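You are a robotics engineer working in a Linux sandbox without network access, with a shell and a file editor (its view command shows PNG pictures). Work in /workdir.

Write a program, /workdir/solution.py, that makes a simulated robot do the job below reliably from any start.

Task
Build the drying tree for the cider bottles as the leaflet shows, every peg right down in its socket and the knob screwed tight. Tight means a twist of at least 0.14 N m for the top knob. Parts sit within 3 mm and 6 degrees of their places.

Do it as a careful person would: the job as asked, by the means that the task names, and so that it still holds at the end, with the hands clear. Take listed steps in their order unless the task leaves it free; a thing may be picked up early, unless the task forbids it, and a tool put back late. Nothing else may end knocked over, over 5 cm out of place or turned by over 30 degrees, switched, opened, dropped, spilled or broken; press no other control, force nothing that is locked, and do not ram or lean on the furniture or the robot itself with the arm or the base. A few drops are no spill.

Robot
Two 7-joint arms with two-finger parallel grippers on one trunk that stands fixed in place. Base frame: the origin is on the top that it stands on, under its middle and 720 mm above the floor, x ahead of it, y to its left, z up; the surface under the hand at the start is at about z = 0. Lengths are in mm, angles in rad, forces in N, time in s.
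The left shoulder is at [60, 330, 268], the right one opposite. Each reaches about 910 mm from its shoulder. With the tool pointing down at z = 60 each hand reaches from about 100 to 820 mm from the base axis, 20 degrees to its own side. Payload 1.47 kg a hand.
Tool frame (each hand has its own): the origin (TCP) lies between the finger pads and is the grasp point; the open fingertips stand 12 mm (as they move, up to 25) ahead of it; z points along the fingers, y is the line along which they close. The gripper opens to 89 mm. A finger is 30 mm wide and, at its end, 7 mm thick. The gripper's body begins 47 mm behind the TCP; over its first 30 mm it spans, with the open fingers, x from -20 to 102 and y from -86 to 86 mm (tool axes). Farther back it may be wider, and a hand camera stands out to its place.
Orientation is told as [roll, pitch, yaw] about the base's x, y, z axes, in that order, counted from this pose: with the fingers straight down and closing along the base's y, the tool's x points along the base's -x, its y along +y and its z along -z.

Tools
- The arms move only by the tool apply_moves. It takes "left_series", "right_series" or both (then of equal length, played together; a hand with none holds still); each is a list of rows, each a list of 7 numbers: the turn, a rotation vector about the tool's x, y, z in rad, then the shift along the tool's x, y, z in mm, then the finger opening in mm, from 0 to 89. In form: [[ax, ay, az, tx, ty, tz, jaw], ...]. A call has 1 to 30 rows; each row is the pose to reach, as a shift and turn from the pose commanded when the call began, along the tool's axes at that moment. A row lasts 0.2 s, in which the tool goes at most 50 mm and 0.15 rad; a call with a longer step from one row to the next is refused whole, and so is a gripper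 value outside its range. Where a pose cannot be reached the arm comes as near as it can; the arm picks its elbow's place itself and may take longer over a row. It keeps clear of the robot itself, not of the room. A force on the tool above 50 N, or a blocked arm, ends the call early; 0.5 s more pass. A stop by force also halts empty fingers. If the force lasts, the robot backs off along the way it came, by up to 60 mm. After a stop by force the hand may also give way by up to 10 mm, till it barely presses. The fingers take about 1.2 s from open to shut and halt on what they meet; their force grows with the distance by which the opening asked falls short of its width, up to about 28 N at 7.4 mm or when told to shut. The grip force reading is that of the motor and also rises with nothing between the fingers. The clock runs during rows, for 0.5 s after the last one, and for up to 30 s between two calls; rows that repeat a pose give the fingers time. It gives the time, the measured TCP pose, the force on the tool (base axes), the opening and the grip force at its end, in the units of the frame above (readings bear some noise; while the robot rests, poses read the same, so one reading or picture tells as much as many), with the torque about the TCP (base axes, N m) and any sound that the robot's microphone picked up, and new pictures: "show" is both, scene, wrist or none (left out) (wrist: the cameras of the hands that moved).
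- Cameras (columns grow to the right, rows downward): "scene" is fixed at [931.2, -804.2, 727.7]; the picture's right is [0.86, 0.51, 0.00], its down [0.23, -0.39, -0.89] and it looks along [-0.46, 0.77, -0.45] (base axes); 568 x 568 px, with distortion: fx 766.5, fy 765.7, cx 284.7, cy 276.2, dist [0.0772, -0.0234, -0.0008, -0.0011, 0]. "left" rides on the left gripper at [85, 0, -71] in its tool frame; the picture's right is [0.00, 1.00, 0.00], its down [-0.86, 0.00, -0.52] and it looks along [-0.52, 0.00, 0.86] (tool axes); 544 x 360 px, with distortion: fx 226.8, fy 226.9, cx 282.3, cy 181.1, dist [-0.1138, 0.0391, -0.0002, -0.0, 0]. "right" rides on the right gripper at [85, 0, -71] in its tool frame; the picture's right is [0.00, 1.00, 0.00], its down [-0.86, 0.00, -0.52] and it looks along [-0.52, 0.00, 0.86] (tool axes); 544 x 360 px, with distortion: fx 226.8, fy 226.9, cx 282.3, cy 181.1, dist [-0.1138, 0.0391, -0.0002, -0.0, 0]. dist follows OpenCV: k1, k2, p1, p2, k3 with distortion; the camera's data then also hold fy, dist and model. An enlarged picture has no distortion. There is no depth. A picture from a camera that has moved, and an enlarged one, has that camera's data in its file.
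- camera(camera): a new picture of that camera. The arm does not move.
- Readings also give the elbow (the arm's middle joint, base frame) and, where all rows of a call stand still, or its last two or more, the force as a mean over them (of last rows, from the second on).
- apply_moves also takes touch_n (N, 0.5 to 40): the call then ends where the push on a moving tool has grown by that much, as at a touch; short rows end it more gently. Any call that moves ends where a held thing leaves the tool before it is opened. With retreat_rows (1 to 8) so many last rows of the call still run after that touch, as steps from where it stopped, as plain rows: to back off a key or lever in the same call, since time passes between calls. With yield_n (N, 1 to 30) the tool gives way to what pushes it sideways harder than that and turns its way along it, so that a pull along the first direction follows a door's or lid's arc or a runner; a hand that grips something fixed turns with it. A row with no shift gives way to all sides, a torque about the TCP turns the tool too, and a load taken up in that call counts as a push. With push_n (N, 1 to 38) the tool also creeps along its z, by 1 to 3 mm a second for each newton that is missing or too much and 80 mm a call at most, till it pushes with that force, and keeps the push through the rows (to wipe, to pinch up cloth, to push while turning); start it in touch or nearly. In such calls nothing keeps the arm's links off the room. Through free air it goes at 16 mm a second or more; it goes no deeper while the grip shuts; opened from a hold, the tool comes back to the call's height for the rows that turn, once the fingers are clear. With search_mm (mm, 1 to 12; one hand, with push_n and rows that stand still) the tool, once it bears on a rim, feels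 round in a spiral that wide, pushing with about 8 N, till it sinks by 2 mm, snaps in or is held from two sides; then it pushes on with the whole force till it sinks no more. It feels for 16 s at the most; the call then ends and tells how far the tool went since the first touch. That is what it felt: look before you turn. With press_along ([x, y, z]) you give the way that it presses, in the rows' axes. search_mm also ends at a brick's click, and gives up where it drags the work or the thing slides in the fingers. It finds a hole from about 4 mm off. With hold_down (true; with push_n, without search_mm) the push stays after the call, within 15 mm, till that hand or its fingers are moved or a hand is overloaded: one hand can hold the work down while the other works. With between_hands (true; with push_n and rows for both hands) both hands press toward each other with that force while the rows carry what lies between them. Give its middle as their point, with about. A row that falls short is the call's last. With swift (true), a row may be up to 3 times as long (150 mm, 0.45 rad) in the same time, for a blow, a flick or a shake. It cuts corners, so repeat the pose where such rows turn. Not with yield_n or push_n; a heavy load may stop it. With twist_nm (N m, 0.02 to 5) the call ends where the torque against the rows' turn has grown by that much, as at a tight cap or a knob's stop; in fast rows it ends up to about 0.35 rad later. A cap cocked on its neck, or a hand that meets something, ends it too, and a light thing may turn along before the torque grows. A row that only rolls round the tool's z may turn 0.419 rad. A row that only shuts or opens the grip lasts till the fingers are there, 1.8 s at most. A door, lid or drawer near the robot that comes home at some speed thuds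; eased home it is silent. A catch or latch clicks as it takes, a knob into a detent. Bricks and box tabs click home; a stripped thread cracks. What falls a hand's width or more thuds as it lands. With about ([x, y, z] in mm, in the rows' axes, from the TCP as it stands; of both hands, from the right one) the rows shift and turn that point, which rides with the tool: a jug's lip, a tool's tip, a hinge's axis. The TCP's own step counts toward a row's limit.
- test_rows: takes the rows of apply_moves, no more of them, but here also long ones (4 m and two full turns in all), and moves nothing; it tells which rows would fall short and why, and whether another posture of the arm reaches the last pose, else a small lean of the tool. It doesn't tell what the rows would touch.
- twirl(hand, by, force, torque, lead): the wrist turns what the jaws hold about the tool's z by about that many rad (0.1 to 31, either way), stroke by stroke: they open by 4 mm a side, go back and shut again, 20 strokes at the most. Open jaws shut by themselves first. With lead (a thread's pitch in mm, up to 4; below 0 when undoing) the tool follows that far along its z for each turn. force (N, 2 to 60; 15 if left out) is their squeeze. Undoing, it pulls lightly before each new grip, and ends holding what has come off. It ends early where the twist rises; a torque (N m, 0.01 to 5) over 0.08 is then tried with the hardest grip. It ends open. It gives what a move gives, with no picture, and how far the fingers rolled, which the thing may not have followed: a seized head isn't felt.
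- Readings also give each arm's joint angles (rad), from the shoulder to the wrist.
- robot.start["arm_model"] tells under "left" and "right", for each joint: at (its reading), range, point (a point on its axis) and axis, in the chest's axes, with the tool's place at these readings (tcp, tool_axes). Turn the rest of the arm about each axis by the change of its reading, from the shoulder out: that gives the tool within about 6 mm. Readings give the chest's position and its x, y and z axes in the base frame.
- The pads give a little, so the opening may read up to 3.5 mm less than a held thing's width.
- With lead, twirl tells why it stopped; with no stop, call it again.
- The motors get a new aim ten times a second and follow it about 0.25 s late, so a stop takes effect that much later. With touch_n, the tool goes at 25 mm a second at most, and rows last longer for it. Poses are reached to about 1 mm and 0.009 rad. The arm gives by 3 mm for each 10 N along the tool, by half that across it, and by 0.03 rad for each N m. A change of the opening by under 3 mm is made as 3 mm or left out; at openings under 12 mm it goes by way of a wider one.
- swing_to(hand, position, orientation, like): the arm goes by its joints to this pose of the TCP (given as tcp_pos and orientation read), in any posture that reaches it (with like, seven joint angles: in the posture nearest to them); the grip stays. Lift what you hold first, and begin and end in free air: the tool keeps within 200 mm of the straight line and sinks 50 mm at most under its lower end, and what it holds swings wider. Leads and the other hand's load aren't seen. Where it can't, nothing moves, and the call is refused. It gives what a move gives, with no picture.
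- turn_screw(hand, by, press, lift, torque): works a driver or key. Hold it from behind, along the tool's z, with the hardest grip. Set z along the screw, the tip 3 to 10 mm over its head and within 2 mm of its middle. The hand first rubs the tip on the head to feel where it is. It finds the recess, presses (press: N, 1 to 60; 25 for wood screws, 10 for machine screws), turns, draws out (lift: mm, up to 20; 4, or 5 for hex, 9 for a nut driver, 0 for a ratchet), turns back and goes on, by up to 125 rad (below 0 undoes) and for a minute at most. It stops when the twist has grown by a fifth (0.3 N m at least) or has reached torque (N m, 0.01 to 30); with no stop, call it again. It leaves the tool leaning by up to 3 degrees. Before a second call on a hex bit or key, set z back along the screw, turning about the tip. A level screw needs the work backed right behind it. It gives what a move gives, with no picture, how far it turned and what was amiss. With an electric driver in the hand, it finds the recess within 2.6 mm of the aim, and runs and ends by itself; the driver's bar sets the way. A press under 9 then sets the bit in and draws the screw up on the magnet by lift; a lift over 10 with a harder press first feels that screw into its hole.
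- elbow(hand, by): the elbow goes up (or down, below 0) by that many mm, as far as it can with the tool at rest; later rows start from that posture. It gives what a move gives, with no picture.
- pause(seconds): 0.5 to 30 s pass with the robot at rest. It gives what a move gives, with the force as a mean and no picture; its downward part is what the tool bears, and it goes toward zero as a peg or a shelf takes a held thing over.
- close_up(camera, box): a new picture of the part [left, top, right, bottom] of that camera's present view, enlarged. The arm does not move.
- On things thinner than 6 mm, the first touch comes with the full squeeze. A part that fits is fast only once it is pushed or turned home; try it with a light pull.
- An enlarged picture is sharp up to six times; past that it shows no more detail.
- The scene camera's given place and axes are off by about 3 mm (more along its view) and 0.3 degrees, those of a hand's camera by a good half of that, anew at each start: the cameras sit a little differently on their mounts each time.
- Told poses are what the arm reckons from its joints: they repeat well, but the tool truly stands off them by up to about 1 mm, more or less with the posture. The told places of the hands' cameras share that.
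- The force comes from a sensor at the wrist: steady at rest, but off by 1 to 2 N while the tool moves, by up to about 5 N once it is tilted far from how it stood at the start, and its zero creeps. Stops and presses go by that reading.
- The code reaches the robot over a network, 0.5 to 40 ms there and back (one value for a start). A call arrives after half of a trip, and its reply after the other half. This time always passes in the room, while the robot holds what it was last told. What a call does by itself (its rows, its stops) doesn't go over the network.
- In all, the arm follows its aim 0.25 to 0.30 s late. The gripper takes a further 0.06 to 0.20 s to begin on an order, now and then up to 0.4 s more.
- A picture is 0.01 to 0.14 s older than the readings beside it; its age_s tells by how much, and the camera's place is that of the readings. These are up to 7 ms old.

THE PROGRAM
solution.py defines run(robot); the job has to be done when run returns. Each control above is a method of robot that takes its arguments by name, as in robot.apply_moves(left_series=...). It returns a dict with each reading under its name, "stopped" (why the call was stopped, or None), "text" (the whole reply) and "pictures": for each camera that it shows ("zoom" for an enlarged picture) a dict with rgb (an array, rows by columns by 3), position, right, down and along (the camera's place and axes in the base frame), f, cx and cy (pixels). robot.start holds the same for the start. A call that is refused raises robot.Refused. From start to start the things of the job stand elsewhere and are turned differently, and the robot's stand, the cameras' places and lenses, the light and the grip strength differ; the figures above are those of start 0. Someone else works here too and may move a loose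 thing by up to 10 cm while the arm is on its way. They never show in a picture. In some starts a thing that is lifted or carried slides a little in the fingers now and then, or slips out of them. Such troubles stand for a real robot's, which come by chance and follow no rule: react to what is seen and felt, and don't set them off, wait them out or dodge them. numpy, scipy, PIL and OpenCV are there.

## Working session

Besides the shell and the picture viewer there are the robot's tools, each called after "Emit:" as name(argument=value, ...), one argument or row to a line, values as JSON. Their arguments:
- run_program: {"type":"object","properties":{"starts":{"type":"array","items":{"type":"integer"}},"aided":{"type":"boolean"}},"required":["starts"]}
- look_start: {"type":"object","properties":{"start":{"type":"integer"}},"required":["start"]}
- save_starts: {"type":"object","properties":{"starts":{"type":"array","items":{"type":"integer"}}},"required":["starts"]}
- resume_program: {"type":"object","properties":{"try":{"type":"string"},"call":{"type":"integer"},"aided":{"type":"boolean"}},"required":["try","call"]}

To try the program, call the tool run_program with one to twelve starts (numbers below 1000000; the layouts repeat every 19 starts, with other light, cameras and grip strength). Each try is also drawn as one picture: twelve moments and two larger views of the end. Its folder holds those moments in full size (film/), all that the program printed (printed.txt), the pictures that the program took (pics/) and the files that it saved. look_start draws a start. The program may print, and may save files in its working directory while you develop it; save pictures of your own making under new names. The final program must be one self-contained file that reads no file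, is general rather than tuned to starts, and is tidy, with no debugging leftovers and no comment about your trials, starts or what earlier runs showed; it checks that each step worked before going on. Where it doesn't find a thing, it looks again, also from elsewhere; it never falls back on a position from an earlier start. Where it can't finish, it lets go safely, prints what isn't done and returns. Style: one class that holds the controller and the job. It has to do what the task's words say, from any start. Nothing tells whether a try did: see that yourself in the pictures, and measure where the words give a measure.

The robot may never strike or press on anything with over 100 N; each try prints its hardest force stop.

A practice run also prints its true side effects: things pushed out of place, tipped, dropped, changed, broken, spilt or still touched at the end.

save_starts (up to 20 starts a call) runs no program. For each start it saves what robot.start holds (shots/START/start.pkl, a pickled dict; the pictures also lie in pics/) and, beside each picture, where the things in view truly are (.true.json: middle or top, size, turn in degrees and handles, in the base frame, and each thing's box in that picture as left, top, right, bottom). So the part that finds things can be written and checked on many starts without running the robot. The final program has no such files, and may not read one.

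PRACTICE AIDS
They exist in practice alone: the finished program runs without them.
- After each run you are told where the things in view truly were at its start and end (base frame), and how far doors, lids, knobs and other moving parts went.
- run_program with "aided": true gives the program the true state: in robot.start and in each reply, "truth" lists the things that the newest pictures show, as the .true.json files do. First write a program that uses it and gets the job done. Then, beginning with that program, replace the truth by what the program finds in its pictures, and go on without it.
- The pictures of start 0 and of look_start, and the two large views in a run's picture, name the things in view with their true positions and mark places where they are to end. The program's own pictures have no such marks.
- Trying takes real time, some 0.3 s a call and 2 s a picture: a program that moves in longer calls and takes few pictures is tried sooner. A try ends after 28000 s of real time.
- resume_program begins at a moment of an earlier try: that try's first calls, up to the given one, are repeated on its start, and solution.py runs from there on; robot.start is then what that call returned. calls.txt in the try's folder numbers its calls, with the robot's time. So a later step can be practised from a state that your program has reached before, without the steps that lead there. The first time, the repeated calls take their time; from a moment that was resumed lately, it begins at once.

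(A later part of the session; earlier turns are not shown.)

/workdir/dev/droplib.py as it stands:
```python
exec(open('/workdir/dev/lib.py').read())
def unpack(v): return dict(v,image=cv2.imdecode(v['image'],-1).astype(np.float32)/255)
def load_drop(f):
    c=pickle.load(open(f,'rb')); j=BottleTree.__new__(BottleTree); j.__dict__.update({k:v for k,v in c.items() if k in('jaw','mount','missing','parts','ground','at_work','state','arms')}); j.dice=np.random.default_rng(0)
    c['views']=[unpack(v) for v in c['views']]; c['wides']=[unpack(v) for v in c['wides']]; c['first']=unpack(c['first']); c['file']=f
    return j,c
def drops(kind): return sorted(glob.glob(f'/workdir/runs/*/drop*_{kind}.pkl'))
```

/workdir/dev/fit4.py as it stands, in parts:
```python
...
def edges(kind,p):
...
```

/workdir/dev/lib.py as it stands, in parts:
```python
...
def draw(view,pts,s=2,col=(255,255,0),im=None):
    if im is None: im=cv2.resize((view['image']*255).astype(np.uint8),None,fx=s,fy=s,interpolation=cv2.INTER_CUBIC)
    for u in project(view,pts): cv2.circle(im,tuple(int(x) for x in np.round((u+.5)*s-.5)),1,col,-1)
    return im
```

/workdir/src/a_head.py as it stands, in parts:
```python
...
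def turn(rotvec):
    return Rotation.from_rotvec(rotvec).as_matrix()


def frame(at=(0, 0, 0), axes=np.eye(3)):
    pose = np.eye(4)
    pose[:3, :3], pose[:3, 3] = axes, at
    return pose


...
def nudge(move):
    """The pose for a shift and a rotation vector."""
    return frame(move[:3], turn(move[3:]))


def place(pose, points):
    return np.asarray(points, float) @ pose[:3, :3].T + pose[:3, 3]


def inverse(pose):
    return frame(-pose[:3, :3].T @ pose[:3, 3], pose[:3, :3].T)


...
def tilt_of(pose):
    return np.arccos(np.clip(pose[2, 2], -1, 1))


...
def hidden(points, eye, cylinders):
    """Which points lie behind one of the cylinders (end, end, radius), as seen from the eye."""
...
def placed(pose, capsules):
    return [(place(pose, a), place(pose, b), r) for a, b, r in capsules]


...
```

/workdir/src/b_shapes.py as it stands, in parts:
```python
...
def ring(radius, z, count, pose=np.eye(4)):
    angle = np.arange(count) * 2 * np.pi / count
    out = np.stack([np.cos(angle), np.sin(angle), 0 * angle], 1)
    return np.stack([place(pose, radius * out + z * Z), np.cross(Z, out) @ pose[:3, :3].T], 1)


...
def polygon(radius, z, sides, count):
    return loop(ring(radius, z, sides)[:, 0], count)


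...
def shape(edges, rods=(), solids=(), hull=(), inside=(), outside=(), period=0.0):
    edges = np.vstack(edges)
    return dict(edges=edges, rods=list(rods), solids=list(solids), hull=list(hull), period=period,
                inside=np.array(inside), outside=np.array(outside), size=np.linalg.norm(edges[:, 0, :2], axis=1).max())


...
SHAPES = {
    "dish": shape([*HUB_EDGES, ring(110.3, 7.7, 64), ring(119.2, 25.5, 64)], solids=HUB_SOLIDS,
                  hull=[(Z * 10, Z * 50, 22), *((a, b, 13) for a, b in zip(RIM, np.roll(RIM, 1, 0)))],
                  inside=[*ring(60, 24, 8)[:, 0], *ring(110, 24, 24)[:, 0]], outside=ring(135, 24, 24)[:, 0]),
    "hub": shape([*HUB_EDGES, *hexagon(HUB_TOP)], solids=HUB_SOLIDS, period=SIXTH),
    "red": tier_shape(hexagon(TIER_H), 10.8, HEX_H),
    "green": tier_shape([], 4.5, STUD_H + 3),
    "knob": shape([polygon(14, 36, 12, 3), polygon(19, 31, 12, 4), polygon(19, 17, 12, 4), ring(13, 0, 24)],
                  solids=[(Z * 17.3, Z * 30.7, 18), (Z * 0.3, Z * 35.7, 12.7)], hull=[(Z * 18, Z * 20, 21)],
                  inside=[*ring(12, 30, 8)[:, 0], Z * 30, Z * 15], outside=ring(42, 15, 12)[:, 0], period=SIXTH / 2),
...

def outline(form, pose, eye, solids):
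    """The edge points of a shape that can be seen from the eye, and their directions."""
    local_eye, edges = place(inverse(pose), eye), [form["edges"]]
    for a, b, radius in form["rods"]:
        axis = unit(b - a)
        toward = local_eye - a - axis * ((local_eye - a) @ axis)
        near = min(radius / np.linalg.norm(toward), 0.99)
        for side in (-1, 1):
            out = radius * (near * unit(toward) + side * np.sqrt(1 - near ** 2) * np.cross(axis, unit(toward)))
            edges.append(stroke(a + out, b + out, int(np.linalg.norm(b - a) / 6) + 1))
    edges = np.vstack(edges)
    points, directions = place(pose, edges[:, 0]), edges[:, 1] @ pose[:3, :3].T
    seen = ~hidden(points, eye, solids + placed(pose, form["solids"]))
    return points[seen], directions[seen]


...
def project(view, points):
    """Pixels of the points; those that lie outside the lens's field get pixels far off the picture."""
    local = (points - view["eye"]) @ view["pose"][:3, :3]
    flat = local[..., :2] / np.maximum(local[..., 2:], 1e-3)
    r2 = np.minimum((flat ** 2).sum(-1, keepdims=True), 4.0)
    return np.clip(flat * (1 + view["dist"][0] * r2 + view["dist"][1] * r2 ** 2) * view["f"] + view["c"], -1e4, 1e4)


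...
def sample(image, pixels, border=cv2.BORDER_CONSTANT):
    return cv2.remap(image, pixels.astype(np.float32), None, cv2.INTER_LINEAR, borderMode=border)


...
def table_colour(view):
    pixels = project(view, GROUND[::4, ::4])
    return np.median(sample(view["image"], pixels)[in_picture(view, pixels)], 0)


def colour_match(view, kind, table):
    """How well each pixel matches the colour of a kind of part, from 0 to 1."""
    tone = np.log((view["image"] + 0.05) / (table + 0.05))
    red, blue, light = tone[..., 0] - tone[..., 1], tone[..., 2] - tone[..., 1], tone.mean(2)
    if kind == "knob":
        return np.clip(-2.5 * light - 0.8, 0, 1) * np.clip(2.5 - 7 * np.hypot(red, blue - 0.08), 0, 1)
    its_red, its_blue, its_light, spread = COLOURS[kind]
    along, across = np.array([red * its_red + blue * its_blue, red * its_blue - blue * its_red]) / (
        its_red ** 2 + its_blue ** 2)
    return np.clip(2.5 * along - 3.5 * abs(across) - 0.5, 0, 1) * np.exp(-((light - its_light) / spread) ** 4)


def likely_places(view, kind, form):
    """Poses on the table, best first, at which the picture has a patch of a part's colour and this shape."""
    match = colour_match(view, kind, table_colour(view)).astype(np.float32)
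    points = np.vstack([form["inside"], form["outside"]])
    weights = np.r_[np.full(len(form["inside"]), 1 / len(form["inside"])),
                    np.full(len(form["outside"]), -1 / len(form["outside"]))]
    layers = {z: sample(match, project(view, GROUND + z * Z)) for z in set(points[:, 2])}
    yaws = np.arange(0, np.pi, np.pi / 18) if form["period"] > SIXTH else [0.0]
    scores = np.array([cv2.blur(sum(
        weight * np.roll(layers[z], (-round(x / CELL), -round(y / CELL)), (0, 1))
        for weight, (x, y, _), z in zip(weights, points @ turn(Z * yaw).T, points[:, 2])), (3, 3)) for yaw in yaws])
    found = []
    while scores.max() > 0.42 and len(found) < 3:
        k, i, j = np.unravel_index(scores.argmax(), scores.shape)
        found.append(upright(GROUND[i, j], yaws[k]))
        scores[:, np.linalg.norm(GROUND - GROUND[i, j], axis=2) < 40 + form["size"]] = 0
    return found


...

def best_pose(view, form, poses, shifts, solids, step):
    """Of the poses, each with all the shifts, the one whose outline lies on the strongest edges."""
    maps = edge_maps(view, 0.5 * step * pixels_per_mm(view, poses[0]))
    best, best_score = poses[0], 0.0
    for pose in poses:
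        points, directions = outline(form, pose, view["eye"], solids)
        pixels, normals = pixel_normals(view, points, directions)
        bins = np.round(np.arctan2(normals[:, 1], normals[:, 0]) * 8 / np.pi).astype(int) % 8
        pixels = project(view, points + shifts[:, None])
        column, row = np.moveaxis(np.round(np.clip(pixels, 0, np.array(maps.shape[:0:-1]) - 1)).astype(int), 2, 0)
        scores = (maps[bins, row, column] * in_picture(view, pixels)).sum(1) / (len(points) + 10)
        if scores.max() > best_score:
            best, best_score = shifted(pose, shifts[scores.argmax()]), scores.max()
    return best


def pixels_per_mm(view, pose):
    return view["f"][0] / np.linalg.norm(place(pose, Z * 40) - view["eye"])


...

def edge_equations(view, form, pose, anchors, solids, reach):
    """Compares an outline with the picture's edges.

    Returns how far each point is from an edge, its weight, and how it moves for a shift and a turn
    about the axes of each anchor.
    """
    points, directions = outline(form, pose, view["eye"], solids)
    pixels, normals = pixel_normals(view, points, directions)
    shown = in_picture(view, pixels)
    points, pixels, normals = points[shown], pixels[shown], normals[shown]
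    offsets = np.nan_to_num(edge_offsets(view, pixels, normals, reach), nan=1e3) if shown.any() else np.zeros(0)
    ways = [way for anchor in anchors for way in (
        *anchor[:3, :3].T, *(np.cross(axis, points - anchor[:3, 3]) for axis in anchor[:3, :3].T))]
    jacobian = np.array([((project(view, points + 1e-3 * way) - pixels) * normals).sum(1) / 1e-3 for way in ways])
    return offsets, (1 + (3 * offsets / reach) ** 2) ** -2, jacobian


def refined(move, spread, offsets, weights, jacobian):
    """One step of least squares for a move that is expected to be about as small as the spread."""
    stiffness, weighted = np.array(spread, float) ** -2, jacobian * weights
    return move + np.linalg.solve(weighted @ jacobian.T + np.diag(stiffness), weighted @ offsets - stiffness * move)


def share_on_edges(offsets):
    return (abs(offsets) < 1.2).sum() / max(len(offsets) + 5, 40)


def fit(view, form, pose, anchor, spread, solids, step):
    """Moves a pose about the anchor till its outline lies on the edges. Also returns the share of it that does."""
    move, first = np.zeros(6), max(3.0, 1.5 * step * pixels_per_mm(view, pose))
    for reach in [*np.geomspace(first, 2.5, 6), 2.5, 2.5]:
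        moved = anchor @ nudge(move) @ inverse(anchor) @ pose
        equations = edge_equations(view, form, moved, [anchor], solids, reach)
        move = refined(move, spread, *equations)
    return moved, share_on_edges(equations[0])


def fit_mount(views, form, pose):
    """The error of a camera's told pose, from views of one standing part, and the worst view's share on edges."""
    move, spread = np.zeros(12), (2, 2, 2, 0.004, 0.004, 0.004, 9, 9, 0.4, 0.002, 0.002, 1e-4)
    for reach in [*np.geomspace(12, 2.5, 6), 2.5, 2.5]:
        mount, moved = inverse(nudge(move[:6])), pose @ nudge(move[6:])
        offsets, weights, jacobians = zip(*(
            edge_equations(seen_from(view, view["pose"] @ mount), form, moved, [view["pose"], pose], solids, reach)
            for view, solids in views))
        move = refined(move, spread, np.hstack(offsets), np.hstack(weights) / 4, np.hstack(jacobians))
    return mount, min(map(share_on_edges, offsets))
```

View /workdir/tmp/a.png

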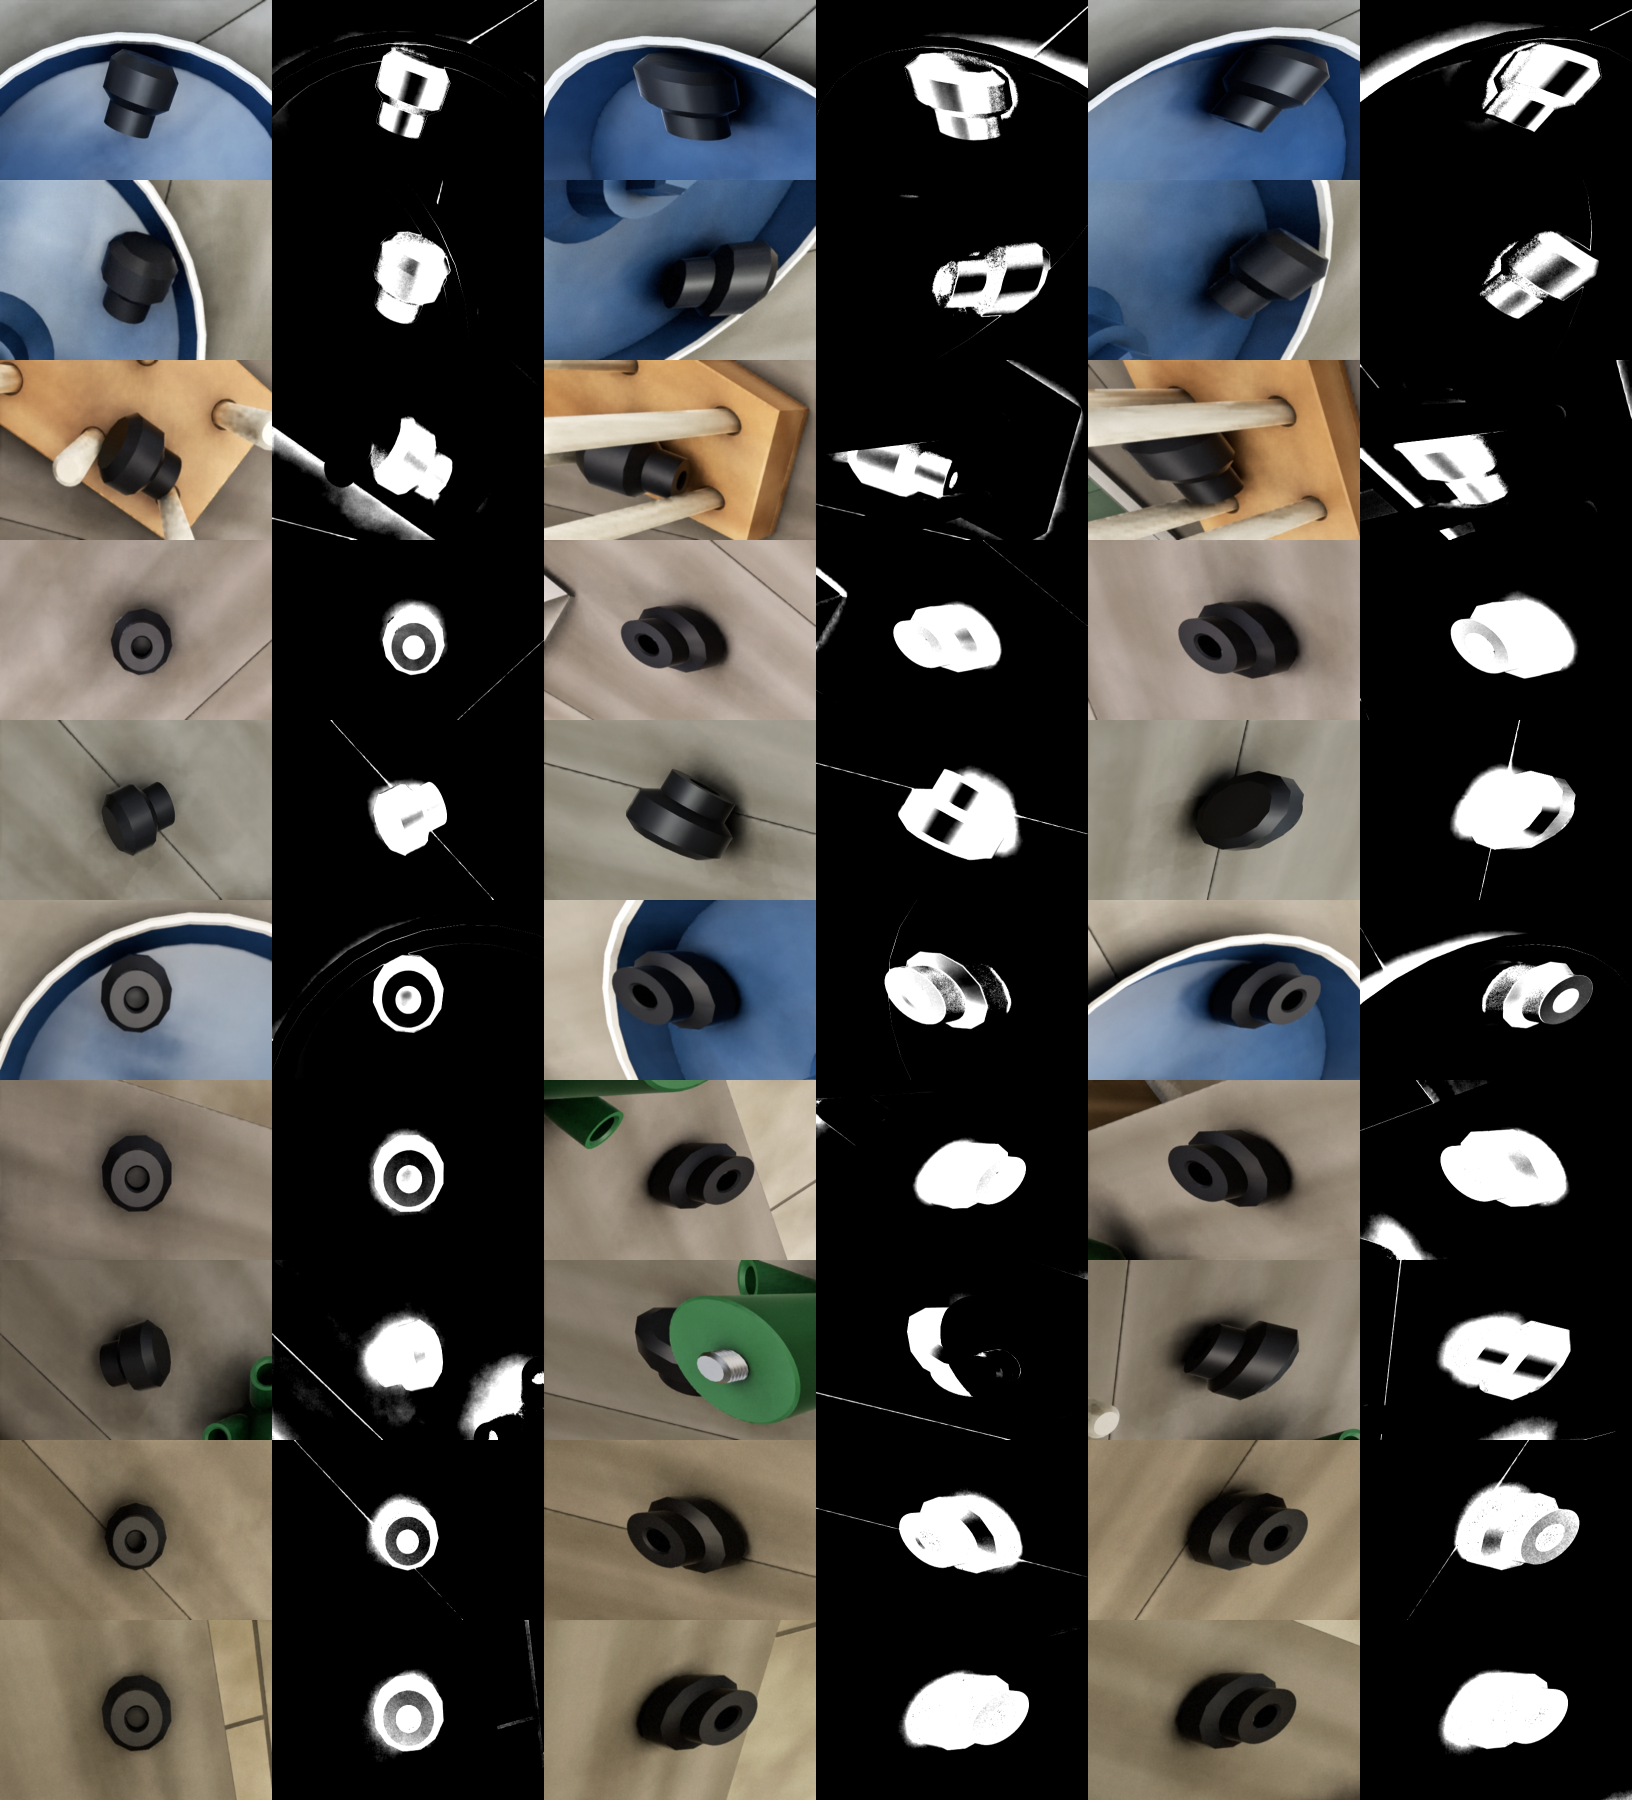

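```bash
cd /workdir && python - <<'E'
p='src/b_shapes.py'; s=open(p).read()
a=s.index('def fit(view'); b=s.index('def fit_mount')
s=s[:a]+'''def fit(views, form, pose, anchor, spread, step):
    """Moves a pose about the anchor till its outline lies on the edges. Also returns the share of it that does."""
    move, first = np.zeros(6), max(3.0, 1.5 * step * pixels_per_mm(views[0], pose))
    for reach in [*np.geomspace(first, 2.5, 6), 2.5, 2.5]:
        moved = anchor @ nudge(move) @ inverse(anchor) @ pose
        offsets, weights, jacobian = map(np.hstack, zip(*(
            edge_equations(view, form, moved, [anchor], reach) for view in views)))
        move = refined(move, spread, offsets, weights, jacobian)
    return moved, share_on_edges(offsets)


'''+s[b:]
s=s.replace('def outline(form, pose, eye, solids):\n    """The edge points of a shape that can be seen from the eye, and their directions."""\n    local_eye, edges = place(inverse(pose), eye)','def outline(view, form, pose):\n    """The edge points of a shape that can be seen in a view, and their directions."""\n    local_eye, edges = place(inverse(pose), view["eye"])')
s=s.replace('seen = ~hidden(points, eye, solids + placed(pose, form["solids"]))','seen = ~hidden(points, view["eye"], view["screens"] + placed(pose, form["solids"]))')
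s=s.replace('def best_pose(view, form, poses, shifts, solids, step):','def best_pose(view, form, poses, step, shifts=np.zeros((1, 3))):')
s=s.replace('outline(form, pose, view["eye"], solids)','outline(view, form, pose)')
s=s.replace('def edge_equations(view, form, pose, anchors, solids, reach):','def edge_equations(view, form, pose, anchors, reach):')
s=s.replace('''[view["pose"], pose], solids, reach)
            for view, solids in views))''','''[view["pose"], pose], reach)
            for view in views))''')
s=s.replace('''    "knob": shape([polygon(14, 36, 12, 3), polygon(19, 31, 12, 4), polygon(19, 17, 12, 4), ring(13, 0, 24)],
''','''    "knob": shape([polygon(14, 36, 12, 3), polygon(19, 31, 12, 4), polygon(19, 17, 12, 4), ring(13, 0, 32),
                   ring(5.3, 0, 16)], rods=[(Z, Z * 12, 13), (Z * 17, Z * 31, 18.7)],
''')
s+='''

def fit_fallen(views, kind, near, dice):
    """Pose of a part that lies anyhow near a point, and the share of its outline that is on edges.

    Many guesses wander till their bodies lie within the part's colour in all the views; the edges decide.
    """
    form = SHAPES[kind]
    body = np.vstack([end + ring(r, 0, 6, frame(axes=Rotation.align_vectors([b - a], [Z])[0].as_matrix()))[:, 0]
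                      for a, b, r in form["solids"] for end in np.linspace(a, b, 3)])
    middle, size = body.mean(0), np.ptp(body[:, 2])
    matches = [colour_match(view, kind, view["table"]).astype(np.float32) for view in views]

    def worth(at, axes, maps):
        points = np.einsum("nij,kj->nki", axes, body - middle) + at[:, None]
        inside = sum(sample(match, project(view, points)).mean(1) for view, match in zip(views, maps))
        return inside + 0.03 * np.minimum(points[..., 2].min(1), 0)

    at, axes = near + dice.normal(size=(400, 3)) * 20, turn(dice.normal(size=(400, 3)) * 3)
    for stride, keep in ((0.4, 400), (0.2, 300), (0.1, 200), (0.05, 100), (0.025, 60)):
        maps = [cv2.blur(match, (int(stride * size * pixels_per_mm(view, frame(near))) + 1,) * 2)
                for view, match in zip(views, matches)]
        best = np.argsort(-worth(at, axes, maps))[:keep]
        at, axes, score = at[best], axes[best], worth(at[best], axes[best], maps)
        for _ in range(30):
            moves = dice.normal(size=(keep, 6)) * stride * dice.uniform(0.2, 1, (keep, 1))
            new_at, new_axes = at + 0.6 * size * moves[:, :3], turn(2 * moves[:, 3:]) @ axes
            better = worth(new_at, new_axes, maps) > score
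            at[better], axes[better] = new_at[better], new_axes[better]
            score = worth(at, axes, maps)
    guesses = [frame(point, its_axes) for point, its_axes in zip(at, axes)]
    return [(*fit(views, form, guess @ frame(-middle), guess, (4, 4, 4, 0.2, 0.2, 0.2), 3.0), s) for guess, s in zip(guesses, score)]
'''
open(p,'w').write(s)
E
cat > dev/t_drop1.py <<'E'
exec(open('/workdir/dev/droplib.py').read())
k=sys.argv[1]; rows=[]; mid={'red':67.5,'green':62.5,'knob':18,'peg':60}[k]
for f in drops(k):
    j,c=load_drop(f); t=table_colour(c['wides'][0]); T=c['truth']; t0=time.time()
    V=[dict(v,table=t,screens=s) for v,s in zip(c['views'],c['screens'])]
    R=fit_fallen(V,k,np.array(T['centre'])*(1,1,0)+(12,-12,25),j.dice); R.sort(key=lambda r:-r[1]); p=R[0][0]
    same=[r for r in R if r[0][:3,2]@p[:3,2]>0.97]; other=[r[1] for r in R if r[0][:3,2]@p[:3,2]<0.9]+[0]
    print(f[14:],'err',place(p,Z*mid)-T['centre'],'tilt %.0f/%d share %.2f other %.2f same %d col %.2f/%.2f %.0fs'%(np.degrees(tilt_of(p)),T['tilt'],R[0][1],other[0],len(same),R[0][2],max(r[2] for r in R),time.time()-t0),flush=True)
    rows.append(np.hstack([cv2.resize(draw(v,outline(v,SHAPES[k],p)[0],1),(408,270),interpolation=cv2.INTER_AREA) for v in V]))
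cv2.imwrite(f'tmp/a_{k}.png',np.vstack(rows)[...,::-1])
E
export OMP_NUM_THREADS=1; (python dev/t_drop1.py knob > tmp/k.txt 2>&1 &  python dev/t_drop1.py red > tmp/r.txt 2>&1; wait); cat tmp/k.txt tmp/r.txt
```

```text
026_start19/drop032_knob.pkl err [-0.04 -5.06 -2.97] tilt 90/88 share 0.42 other 0.33 same 10 col 2.31/2.34 6s
026_start20/drop031_knob.pkl err [-0.32 -0.99 -1.06] tilt 69/69 share 0.57 other 0.44 same 1 col 2.23/2.29 6s
026_start21/drop029_knob.pkl err [ -6.58  -6.77 -10.19] tilt 64/71 share 0.29 other 0.29 same 1 col 2.12/2.29 6s
026_start22/drop029_knob.pkl err [ 1.03 -2.32 -0.66] tilt 179/180 share 0.47 other 0.26 same 40 col 2.58/2.63 6s
026_start23/drop029_knob.pkl err [ 0.34 -1.12 -0.16] tilt 67/67 share 0.58 other 0.28 same 43 col 2.76/2.76 6s
026_start24/drop033_knob.pkl err [-0.6  -1.82  0.4 ] tilt 180/180 share 0.56 other 0.27 same 1 col 1.95/2.05 6s
026_start25/drop031_knob.pkl err [ 3.22 -0.88 -2.56] tilt 180/180 share 0.67 other 0.25 same 47 col 2.58/2.61 6s
026_start26/drop031_knob.pkl err [-0.6   1.01 -3.9 ] tilt 67/67 share 0.76 other 0.33 same 28 col 2.30/2.31 6s
026_start27/drop031_knob.pkl err [ 1.27 -0.44 -1.52] tilt 180/180 share 0.70 other 0.00 same 55 col 2.60/2.62 6s
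026_start28/drop031_knob.pkl err [ 1.89  3.02 -2.61] tilt 180/180 share 0.55 other 0.38 same 40 col 2.74/2.74 6s
026_start19/drop137_red.pkl err [-0.45 -4.55 -1.76] tilt 0/0 share 0.65 other 0.34 same 8 col 1.87/1.87 13s
026_start20/drop131_red.pkl err [-0.12 -0.29 -0.28] tilt 60/60 share 0.86 other 0.30 same 14 col 2.23/2.23 12s
026_start22/drop152_red.pkl err [ 1.42  0.78 -2.75] tilt 0/0 share 0.74 other 0.26 same 38 col 1.94/1.95 13s
026_start23/drop144_red.pkl err [ 1.59 -0.29  0.66] tilt 0/0 share 0.66 other 0.32 same 34 col 1.86/1.86 13s
026_start24/drop128_red.pkl err [-0.13 -0.15 -2.48] tilt 116/117 share 0.53 other 0.34 same 3 col 1.98/2.00 13s
026_start25/drop153_red.pkl err [ 4.42 -1.34 -1.03] tilt 0/0 share 0.68 other 0.33 same 26 col 1.97/1.98 12s
026_start26/drop141_red.pkl err [ 1.29 -1.85  0.48] tilt 0/0 share 0.77 other 0.31 same 15 col 1.86/1.86 12s
026_start27/drop128_red.pkl err [ 0.3  -0.52 -2.26] tilt 115/116 share 0.53 other 0.37 same 8 col 2.21/2.21 12s
026_start28/drop136_red.pkl err [-2.37  0.4  -2.37] tilt 113/116 share 0.37 other 0.33 same 10 col 2.29/2.29 13s
```

```bash
cd /workdir && python - <<'E'
p='src/b_shapes.py'; s=open(p).read()
a=s.index('def fit_fallen')
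s=s[:a]+'''def fit_fallen(views, kind, near, dice):
    """Pose of a part that lies anyhow near a point, and the share of its outline that is on edges.

    Many guesses wander till their bodies lie within the part's colour in all the views; the edges decide.
    """
    form = SHAPES[kind]
    body = np.vstack([end + ring(r, 0, 6, frame(axes=Rotation.align_vectors([b - a], [Z])[0].as_matrix()))[:, 0]
                      for a, b, r in form["solids"] for end in np.linspace(a, b, 3)])
    middle, size = body.mean(0), np.ptp(body[:, 2])

    def softened(view, mm):
        scale = pixels_per_mm(view, frame(near))
        match = cv2.morphologyEx(colour_match(view, kind), cv2.MORPH_CLOSE, np.ones((int(6 * scale) + 1,) * 2))
        return cv2.blur(match, (int(mm * scale) + 1,) * 2)

    def worth(at, axes):
        points = np.einsum("nij,kj->nki", axes, body - middle) + at[:, None]
        inside = sum(sample(match, project(view, points)).mean(1) for view, match in zip(views, matches))
        return inside + 0.03 * np.minimum(points[..., 2].min(1), 0)

    at, axes = near + dice.normal(size=(300, 3)) * 20, turn(dice.normal(size=(300, 3)) * 3)
    for stride, keep in ((0.4, 300), (0.2, 250), (0.1, 200), (0.05, 150), (0.025, 100)):
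        matches = [softened(view, stride * size) for view in views]
        best = np.argsort(-worth(at, axes))[:keep]
        at, axes, score = at[best], axes[best], worth(at[best], axes[best])
        for _ in range(30):
            moves = dice.normal(size=(keep, 6)) * stride * dice.uniform(0.2, 1, (keep, 1))
            new_at, new_axes = at + 0.6 * size * moves[:, :3], turn(2 * moves[:, 3:]) @ axes
            new_score = worth(new_at, new_axes)
            better = new_score > score
            at[better], axes[better], score[better] = new_at[better], new_axes[better], new_score[better]
    fits = [(frame(point, its_axes) @ frame(-middle), 0.0) for point, its_axes in zip(at, axes)]
    for keep in (100, 15, 5):
        fits = sorted((fit(views, form, pose, pose @ frame(middle), (4, 4, 4, 0.2, 0.2, 0.2), 3.0)
                       for pose, _ in fits[:keep]), key=lambda found: -found[1])
        if keep==100: ALL[:]=fits
    return fits[0]
'''
s=s.replace('def colour_match(view, kind, table):','def colour_match(view, kind):').replace('/ (table + 0.05))','/ (view["table"] + 0.05))')
s=s.replace('match = colour_match(view, kind, table_colour(view)).astype(np.float32)','match = colour_match(view, kind)')
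s=s.replace('''    along, across = np.array([red * its_red + blue * its_blue, red * its_blue - blue * its_red]) / (
        its_red ** 2 + its_blue ** 2)
''','''    strength = its_red ** 2 + its_blue ** 2
    along, across = (red * its_red + blue * its_blue) / strength, (red * its_blue - blue * its_red) / strength
''')
open(p,'w').write(s)
p='dev/t_drop1.py'; s=open(p).read()
s=s.replace("R=fit_fallen(V,k,np.array(T['centre'])*(1,1,0)+(12,-12,25),j.dice); R.sort(key=lambda r:-r[1]); p=R[0][0]","R=ALL=[]; p,sh=fit_fallen(V,k,np.array(T['centre'])*(1,1,0)+(12,-12,25),j.dice)")
s=s.replace(" col %.2f/%.2f","").replace("R[0][1],other[0],len(same),R[0][2],max(r[2] for r in R),","sh,other[0],len(same),")
open(p,'w').write(s)
E
export OMP_NUM_THREADS=1; ( (python dev/t_drop1.py knob;python dev/t_drop1.py green) > tmp/k.txt 2>&1 &  python dev/t_drop1.py red > tmp/r.txt 2>&1; wait); cat tmp/k.txt tmp/r.txt
```

```text
026_start19/drop032_knob.pkl err [ 0.94 -5.46 -2.44] tilt 87/88 share 0.40 other 0.41 same 13 11s
026_start20/drop031_knob.pkl err [-0.79 -1.02 -0.7 ] tilt 68/69 share 0.62 other 0.44 same 8 11s
026_start21/drop029_knob.pkl err [-5.05 -6.64 -7.24] tilt 70/71 share 0.34 other 0.27 same 14 11s
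026_start22/drop029_knob.pkl err [ 0.99 -2.24  1.26] tilt 179/180 share 0.49 other 0.29 same 38 10s
026_start23/drop029_knob.pkl err [ 0.81 -0.96 -0.08] tilt 67/67 share 0.62 other 0.33 same 33 10s
026_start24/drop033_knob.pkl err [-0.66 -1.84  0.44] tilt 180/180 share 0.67 other 0.31 same 15 10s
026_start25/drop031_knob.pkl err [ 3.24 -0.92 -2.6 ] tilt 180/180 share 0.68 other 0.37 same 40 10s
026_start26/drop031_knob.pkl err [-0.63  1.01 -3.93] tilt 68/67 share 0.77 other 0.32 same 24 10s
026_start27/drop031_knob.pkl err [ 1.26 -0.46 -1.5 ] tilt 180/180 share 0.69 other 0.49 same 45 10s
026_start28/drop031_knob.pkl err [ 1.85  3.   -2.48] tilt 179/180 share 0.54 other 0.39 same 41 10s
026_start19/drop079_green.pkl err [ 2.76 -0.9  -3.31] tilt 0/0 share 0.78 other 0.37 same 17 19s
026_start20/drop078_green.pkl err [ 2.11 -0.45 -1.88] tilt 117/117 share 0.87 other 0.36 same 17 18s
026_start21/drop076_green.pkl err [-6.54 -0.27  1.45] tilt 8/0 share 0.42 other 0.34 same 3 18s
026_start22/drop083_green.pkl err [-6.37  1.59 -7.69] tilt 112/110 share 0.38 other 0.34 same 3 18s
026_start23/drop085_green.pkl err [ 0.21 -0.62 -0.54] tilt 111/110 share 0.77 other 0.35 same 6 18s
026_start24/drop078_green.pkl err [-0.69 -3.06  2.19] tilt 111/110 share 0.48 other 0.33 same 2 18s
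026_start25/drop087_green.pkl err [6.23 4.45 3.32] tilt 12/0 share 0.41 other 0.36 same 7 20s
026_start26/drop078_green.pkl err [-0.3   3.16 -3.52] tilt 2/0 share 0.67 other 0.38 same 6 19s
026_start27/drop078_green.pkl err [ 0.7  -0.54 -1.6 ] tilt 110/110 share 0.74 other 0.41 same 5 19s
026_start28/drop081_green.pkl err [ 5.32  0.75 -2.48] tilt 13/0 share 0.49 other 0.42 same 11 19s
026_start19/drop137_red.pkl err [-0.69 -4.55 -1.78] tilt 0/0 share 0.69 other 0.33 same 23 22s
026_start20/drop131_red.pkl err [-0.08 -0.3  -0.22] tilt 60/60 share 0.87 other 0.29 same 21 21s
026_start22/drop152_red.pkl err [ 1.28  0.86 -3.09] tilt 0/0 share 0.80 other 0.32 same 39 21s
026_start23/drop144_red.pkl err [ 1.61 -0.12  0.72] tilt 0/0 share 0.71 other 0.33 same 46 21s
026_start24/drop128_red.pkl err [-0.13 -0.2  -0.52] tilt 117/117 share 0.71 other 0.33 same 4 22s
026_start25/drop153_red.pkl err [ 4.3  -0.94 -1.13] tilt 0/0 share 0.69 other 0.32 same 33 20s
026_start26/drop141_red.pkl err [ 1.24 -1.79  0.6 ] tilt 0/0 share 0.76 other 0.30 same 16 22s
026_start27/drop128_red.pkl err [ 0.45 -0.99 -0.33] tilt 117/116 share 0.86 other 0.40 same 9 21s
026_start28/drop136_red.pkl err [ 1.17 -0.59 -2.52] tilt 114/116 share 0.51 other 0.36 same 17 21s
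```

View /workdir/tmp/a_green.png

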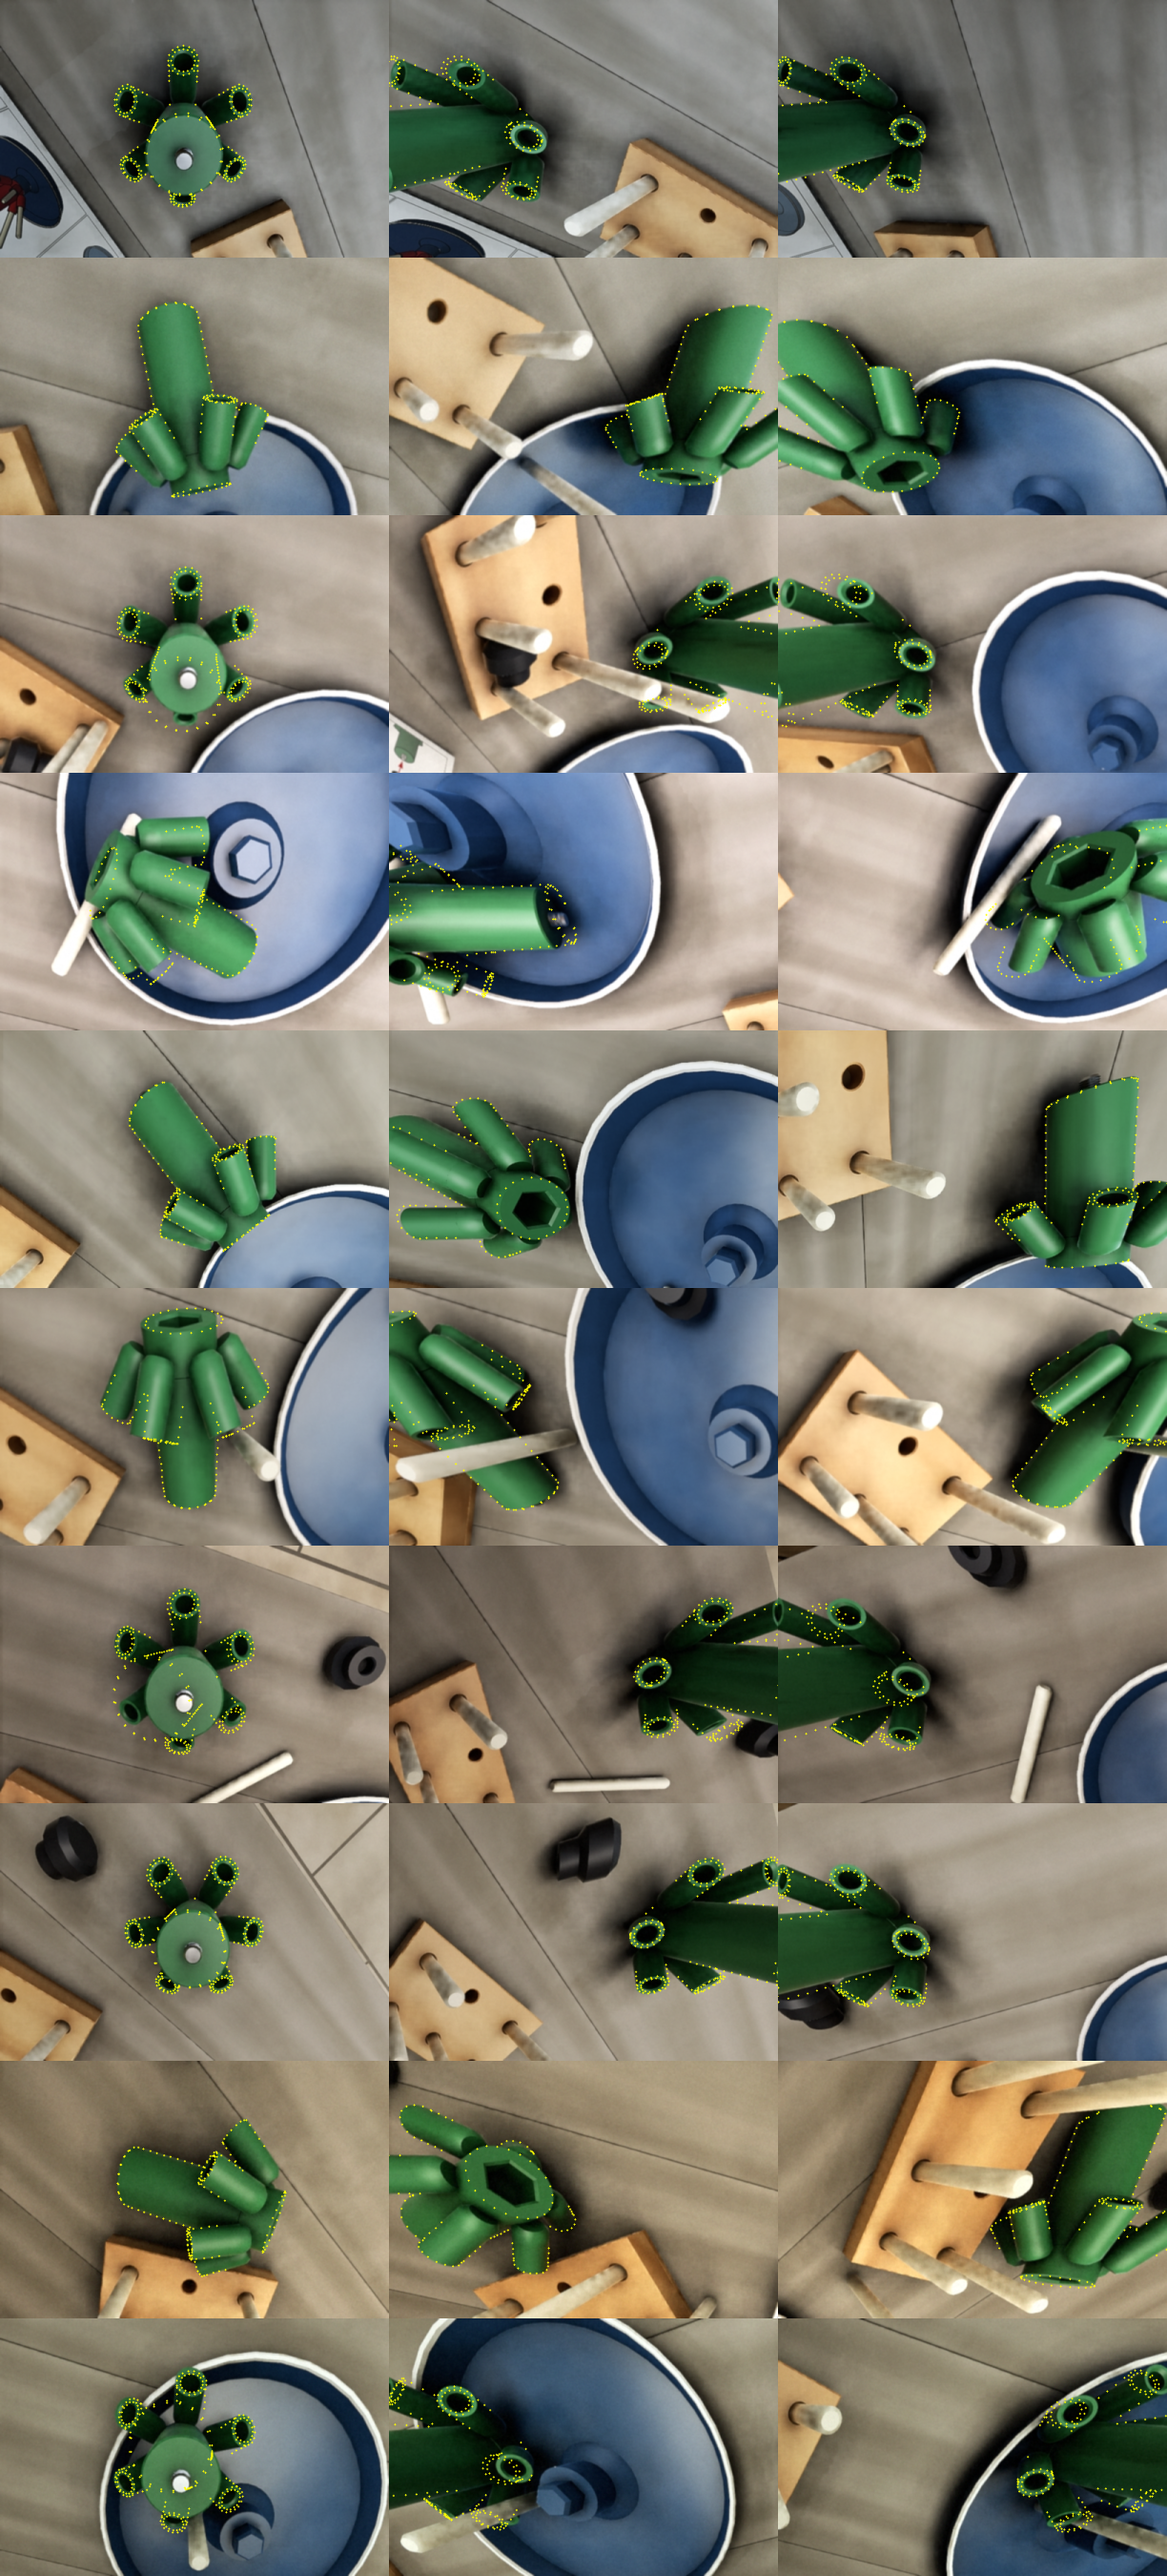

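```bash
cd /workdir && python - <<'E'
p='src/b_shapes.py'; s=open(p).read()
s=s.replace("return cv2.blur(match, (int(mm * scale) + 1,) * 2)","return cv2.blur(match, (int(mm * scale) + 1,) * 2) - 0.5")
a=s.index("    fits = [(frame(point, its_axes)")
s=s[:a]+'''    fits = [settled(frame(point, its_axes)) for point, its_axes in zip(at, axes)]
    ALL[:]=sorted(fits,key=lambda f:-f[1])
    for jolt in dice.normal(size=(60, 6)) * (3, 3, 3, 0.08, 0.08, 0.08):
        fits.append(settled(max(fits, key=lambda found: found[1])[0] @ frame(middle) @ nudge(jolt)))
    return max(fits, key=lambda found: found[1])
'''
s=s.replace('''    at, axes = near + dice''','''    def settled(guess):
        return fit(views, form, guess @ frame(-middle), guess, (4, 4, 4, 0.2, 0.2, 0.2), 3.0)

    at, axes = near + dice''')
s=s.replace("(0.025, 100)","(0.025, 80)")
open(p,'w').write(s)
E
export OMP_NUM_THREADS=1; ( (python dev/t_drop1.py knob;python dev/t_drop1.py red) > tmp/k.txt 2>&1 &  python dev/t_drop1.py green > tmp/r.txt 2>&1; wait); cat tmp/k.txt tmp/r.txt
```

```text
026_start19/drop032_knob.pkl err [ 1.56 -6.16 -2.62] tilt 86/88 share 0.46 other 0.41 same 9 13s
026_start20/drop031_knob.pkl err [-4.59 -1.61 -4.58] tilt 35/69 share 0.42 other 0.42 same 7 13s
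026_start21/drop029_knob.pkl err [-9.68  2.47  5.07] tilt 141/71 share 0.34 other 0.34 same 9 12s
026_start22/drop029_knob.pkl err [ 0.97 -2.22  1.26] tilt 178/180 share 0.49 other 0.29 same 40 13s
026_start23/drop029_knob.pkl err [ 0.84 -0.93 -0.07] tilt 67/67 share 0.63 other 0.35 same 30 12s
026_start24/drop033_knob.pkl err [-0.6  -1.88  0.56] tilt 180/180 share 0.68 other 0.28 same 8 11s
026_start25/drop031_knob.pkl err [ 3.23 -0.91 -2.57] tilt 180/180 share 0.68 other 0.29 same 36 12s
026_start26/drop031_knob.pkl err [-0.58  1.   -3.92] tilt 67/67 share 0.76 other 0.35 same 30 12s
026_start27/drop031_knob.pkl err [ 1.29 -0.4  -1.56] tilt 180/180 share 0.69 other 0.42 same 59 12s
026_start28/drop031_knob.pkl err [ 1.84  3.04 -3.81] tilt 180/180 share 0.58 other 0.38 same 41 12s
026_start19/drop137_red.pkl err [-0.8  -4.61 -0.58] tilt 0/0 share 0.62 other 0.32 same 20 23s
026_start20/drop131_red.pkl err [-0.36 -0.33 -0.76] tilt 60/60 share 0.71 other 0.33 same 22 23s
026_start22/drop152_red.pkl err [ 0.83  0.48 -1.55] tilt 1/0 share 0.63 other 0.36 same 35 23s
026_start23/drop144_red.pkl err [ 1.7  -0.95  0.24] tilt 0/0 share 0.60 other 0.33 same 29 22s
026_start24/drop128_red.pkl err [27.44 48.22 22.74] tilt 56/117 share 0.35 other 0.28 same 9 24s
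026_start25/drop153_red.pkl err [ 4.01 -1.62 -0.77] tilt 1/0 share 0.60 other 0.35 same 35 23s
026_start26/drop141_red.pkl err [ 0.91 -1.66  1.  ] tilt 1/0 share 0.66 other 0.30 same 20 21s
026_start27/drop128_red.pkl err [ 0.41 -1.02 -0.05] tilt 117/116 share 0.60 other 0.44 same 2 22s
026_start28/drop136_red.pkl err [32.57 12.15 19.58] tilt 52/116 share 0.39 other 0.34 same 8 21s
026_start19/drop079_green.pkl err [ 3.39 -0.2  -3.05] tilt 2/0 share 0.57 other 0.38 same 13 22s
026_start20/drop078_green.pkl err [-43.23  15.92  15.57] tilt 68/117 share 0.43 other 0.38 same 4 21s
026_start21/drop076_green.pkl err [ 29.55 -21.76  -5.44] tilt 77/0 share 0.32 other 0.32 same 47 20s
026_start22/drop083_green.pkl err [43.06  9.35  0.52] tilt 90/110 share 0.42 other 0.34 same 6 20s
026_start23/drop085_green.pkl err [ 6.2  -5.09 20.23] tilt 39/110 share 0.37 other 0.29 same 15 21s
026_start24/drop078_green.pkl err [ 46.14 -32.4   15.21] tilt 75/110 share 0.43 other 0.38 same 28 21s
026_start25/drop087_green.pkl err [3.34 1.83 2.17] tilt 8/0 share 0.49 other 0.36 same 1 20s
026_start26/drop078_green.pkl err [ 0.2   2.77 -1.53] tilt 1/0 share 0.59 other 0.34 same 2 20s
026_start27/drop078_green.pkl err [ 31.81 -15.34  20.11] tilt 61/110 share 0.42 other 0.41 same 38 20s
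026_start28/drop081_green.pkl err [37.35 -7.23 -7.98] tilt 81/0 share 0.44 other 0.41 same 16 19s
```

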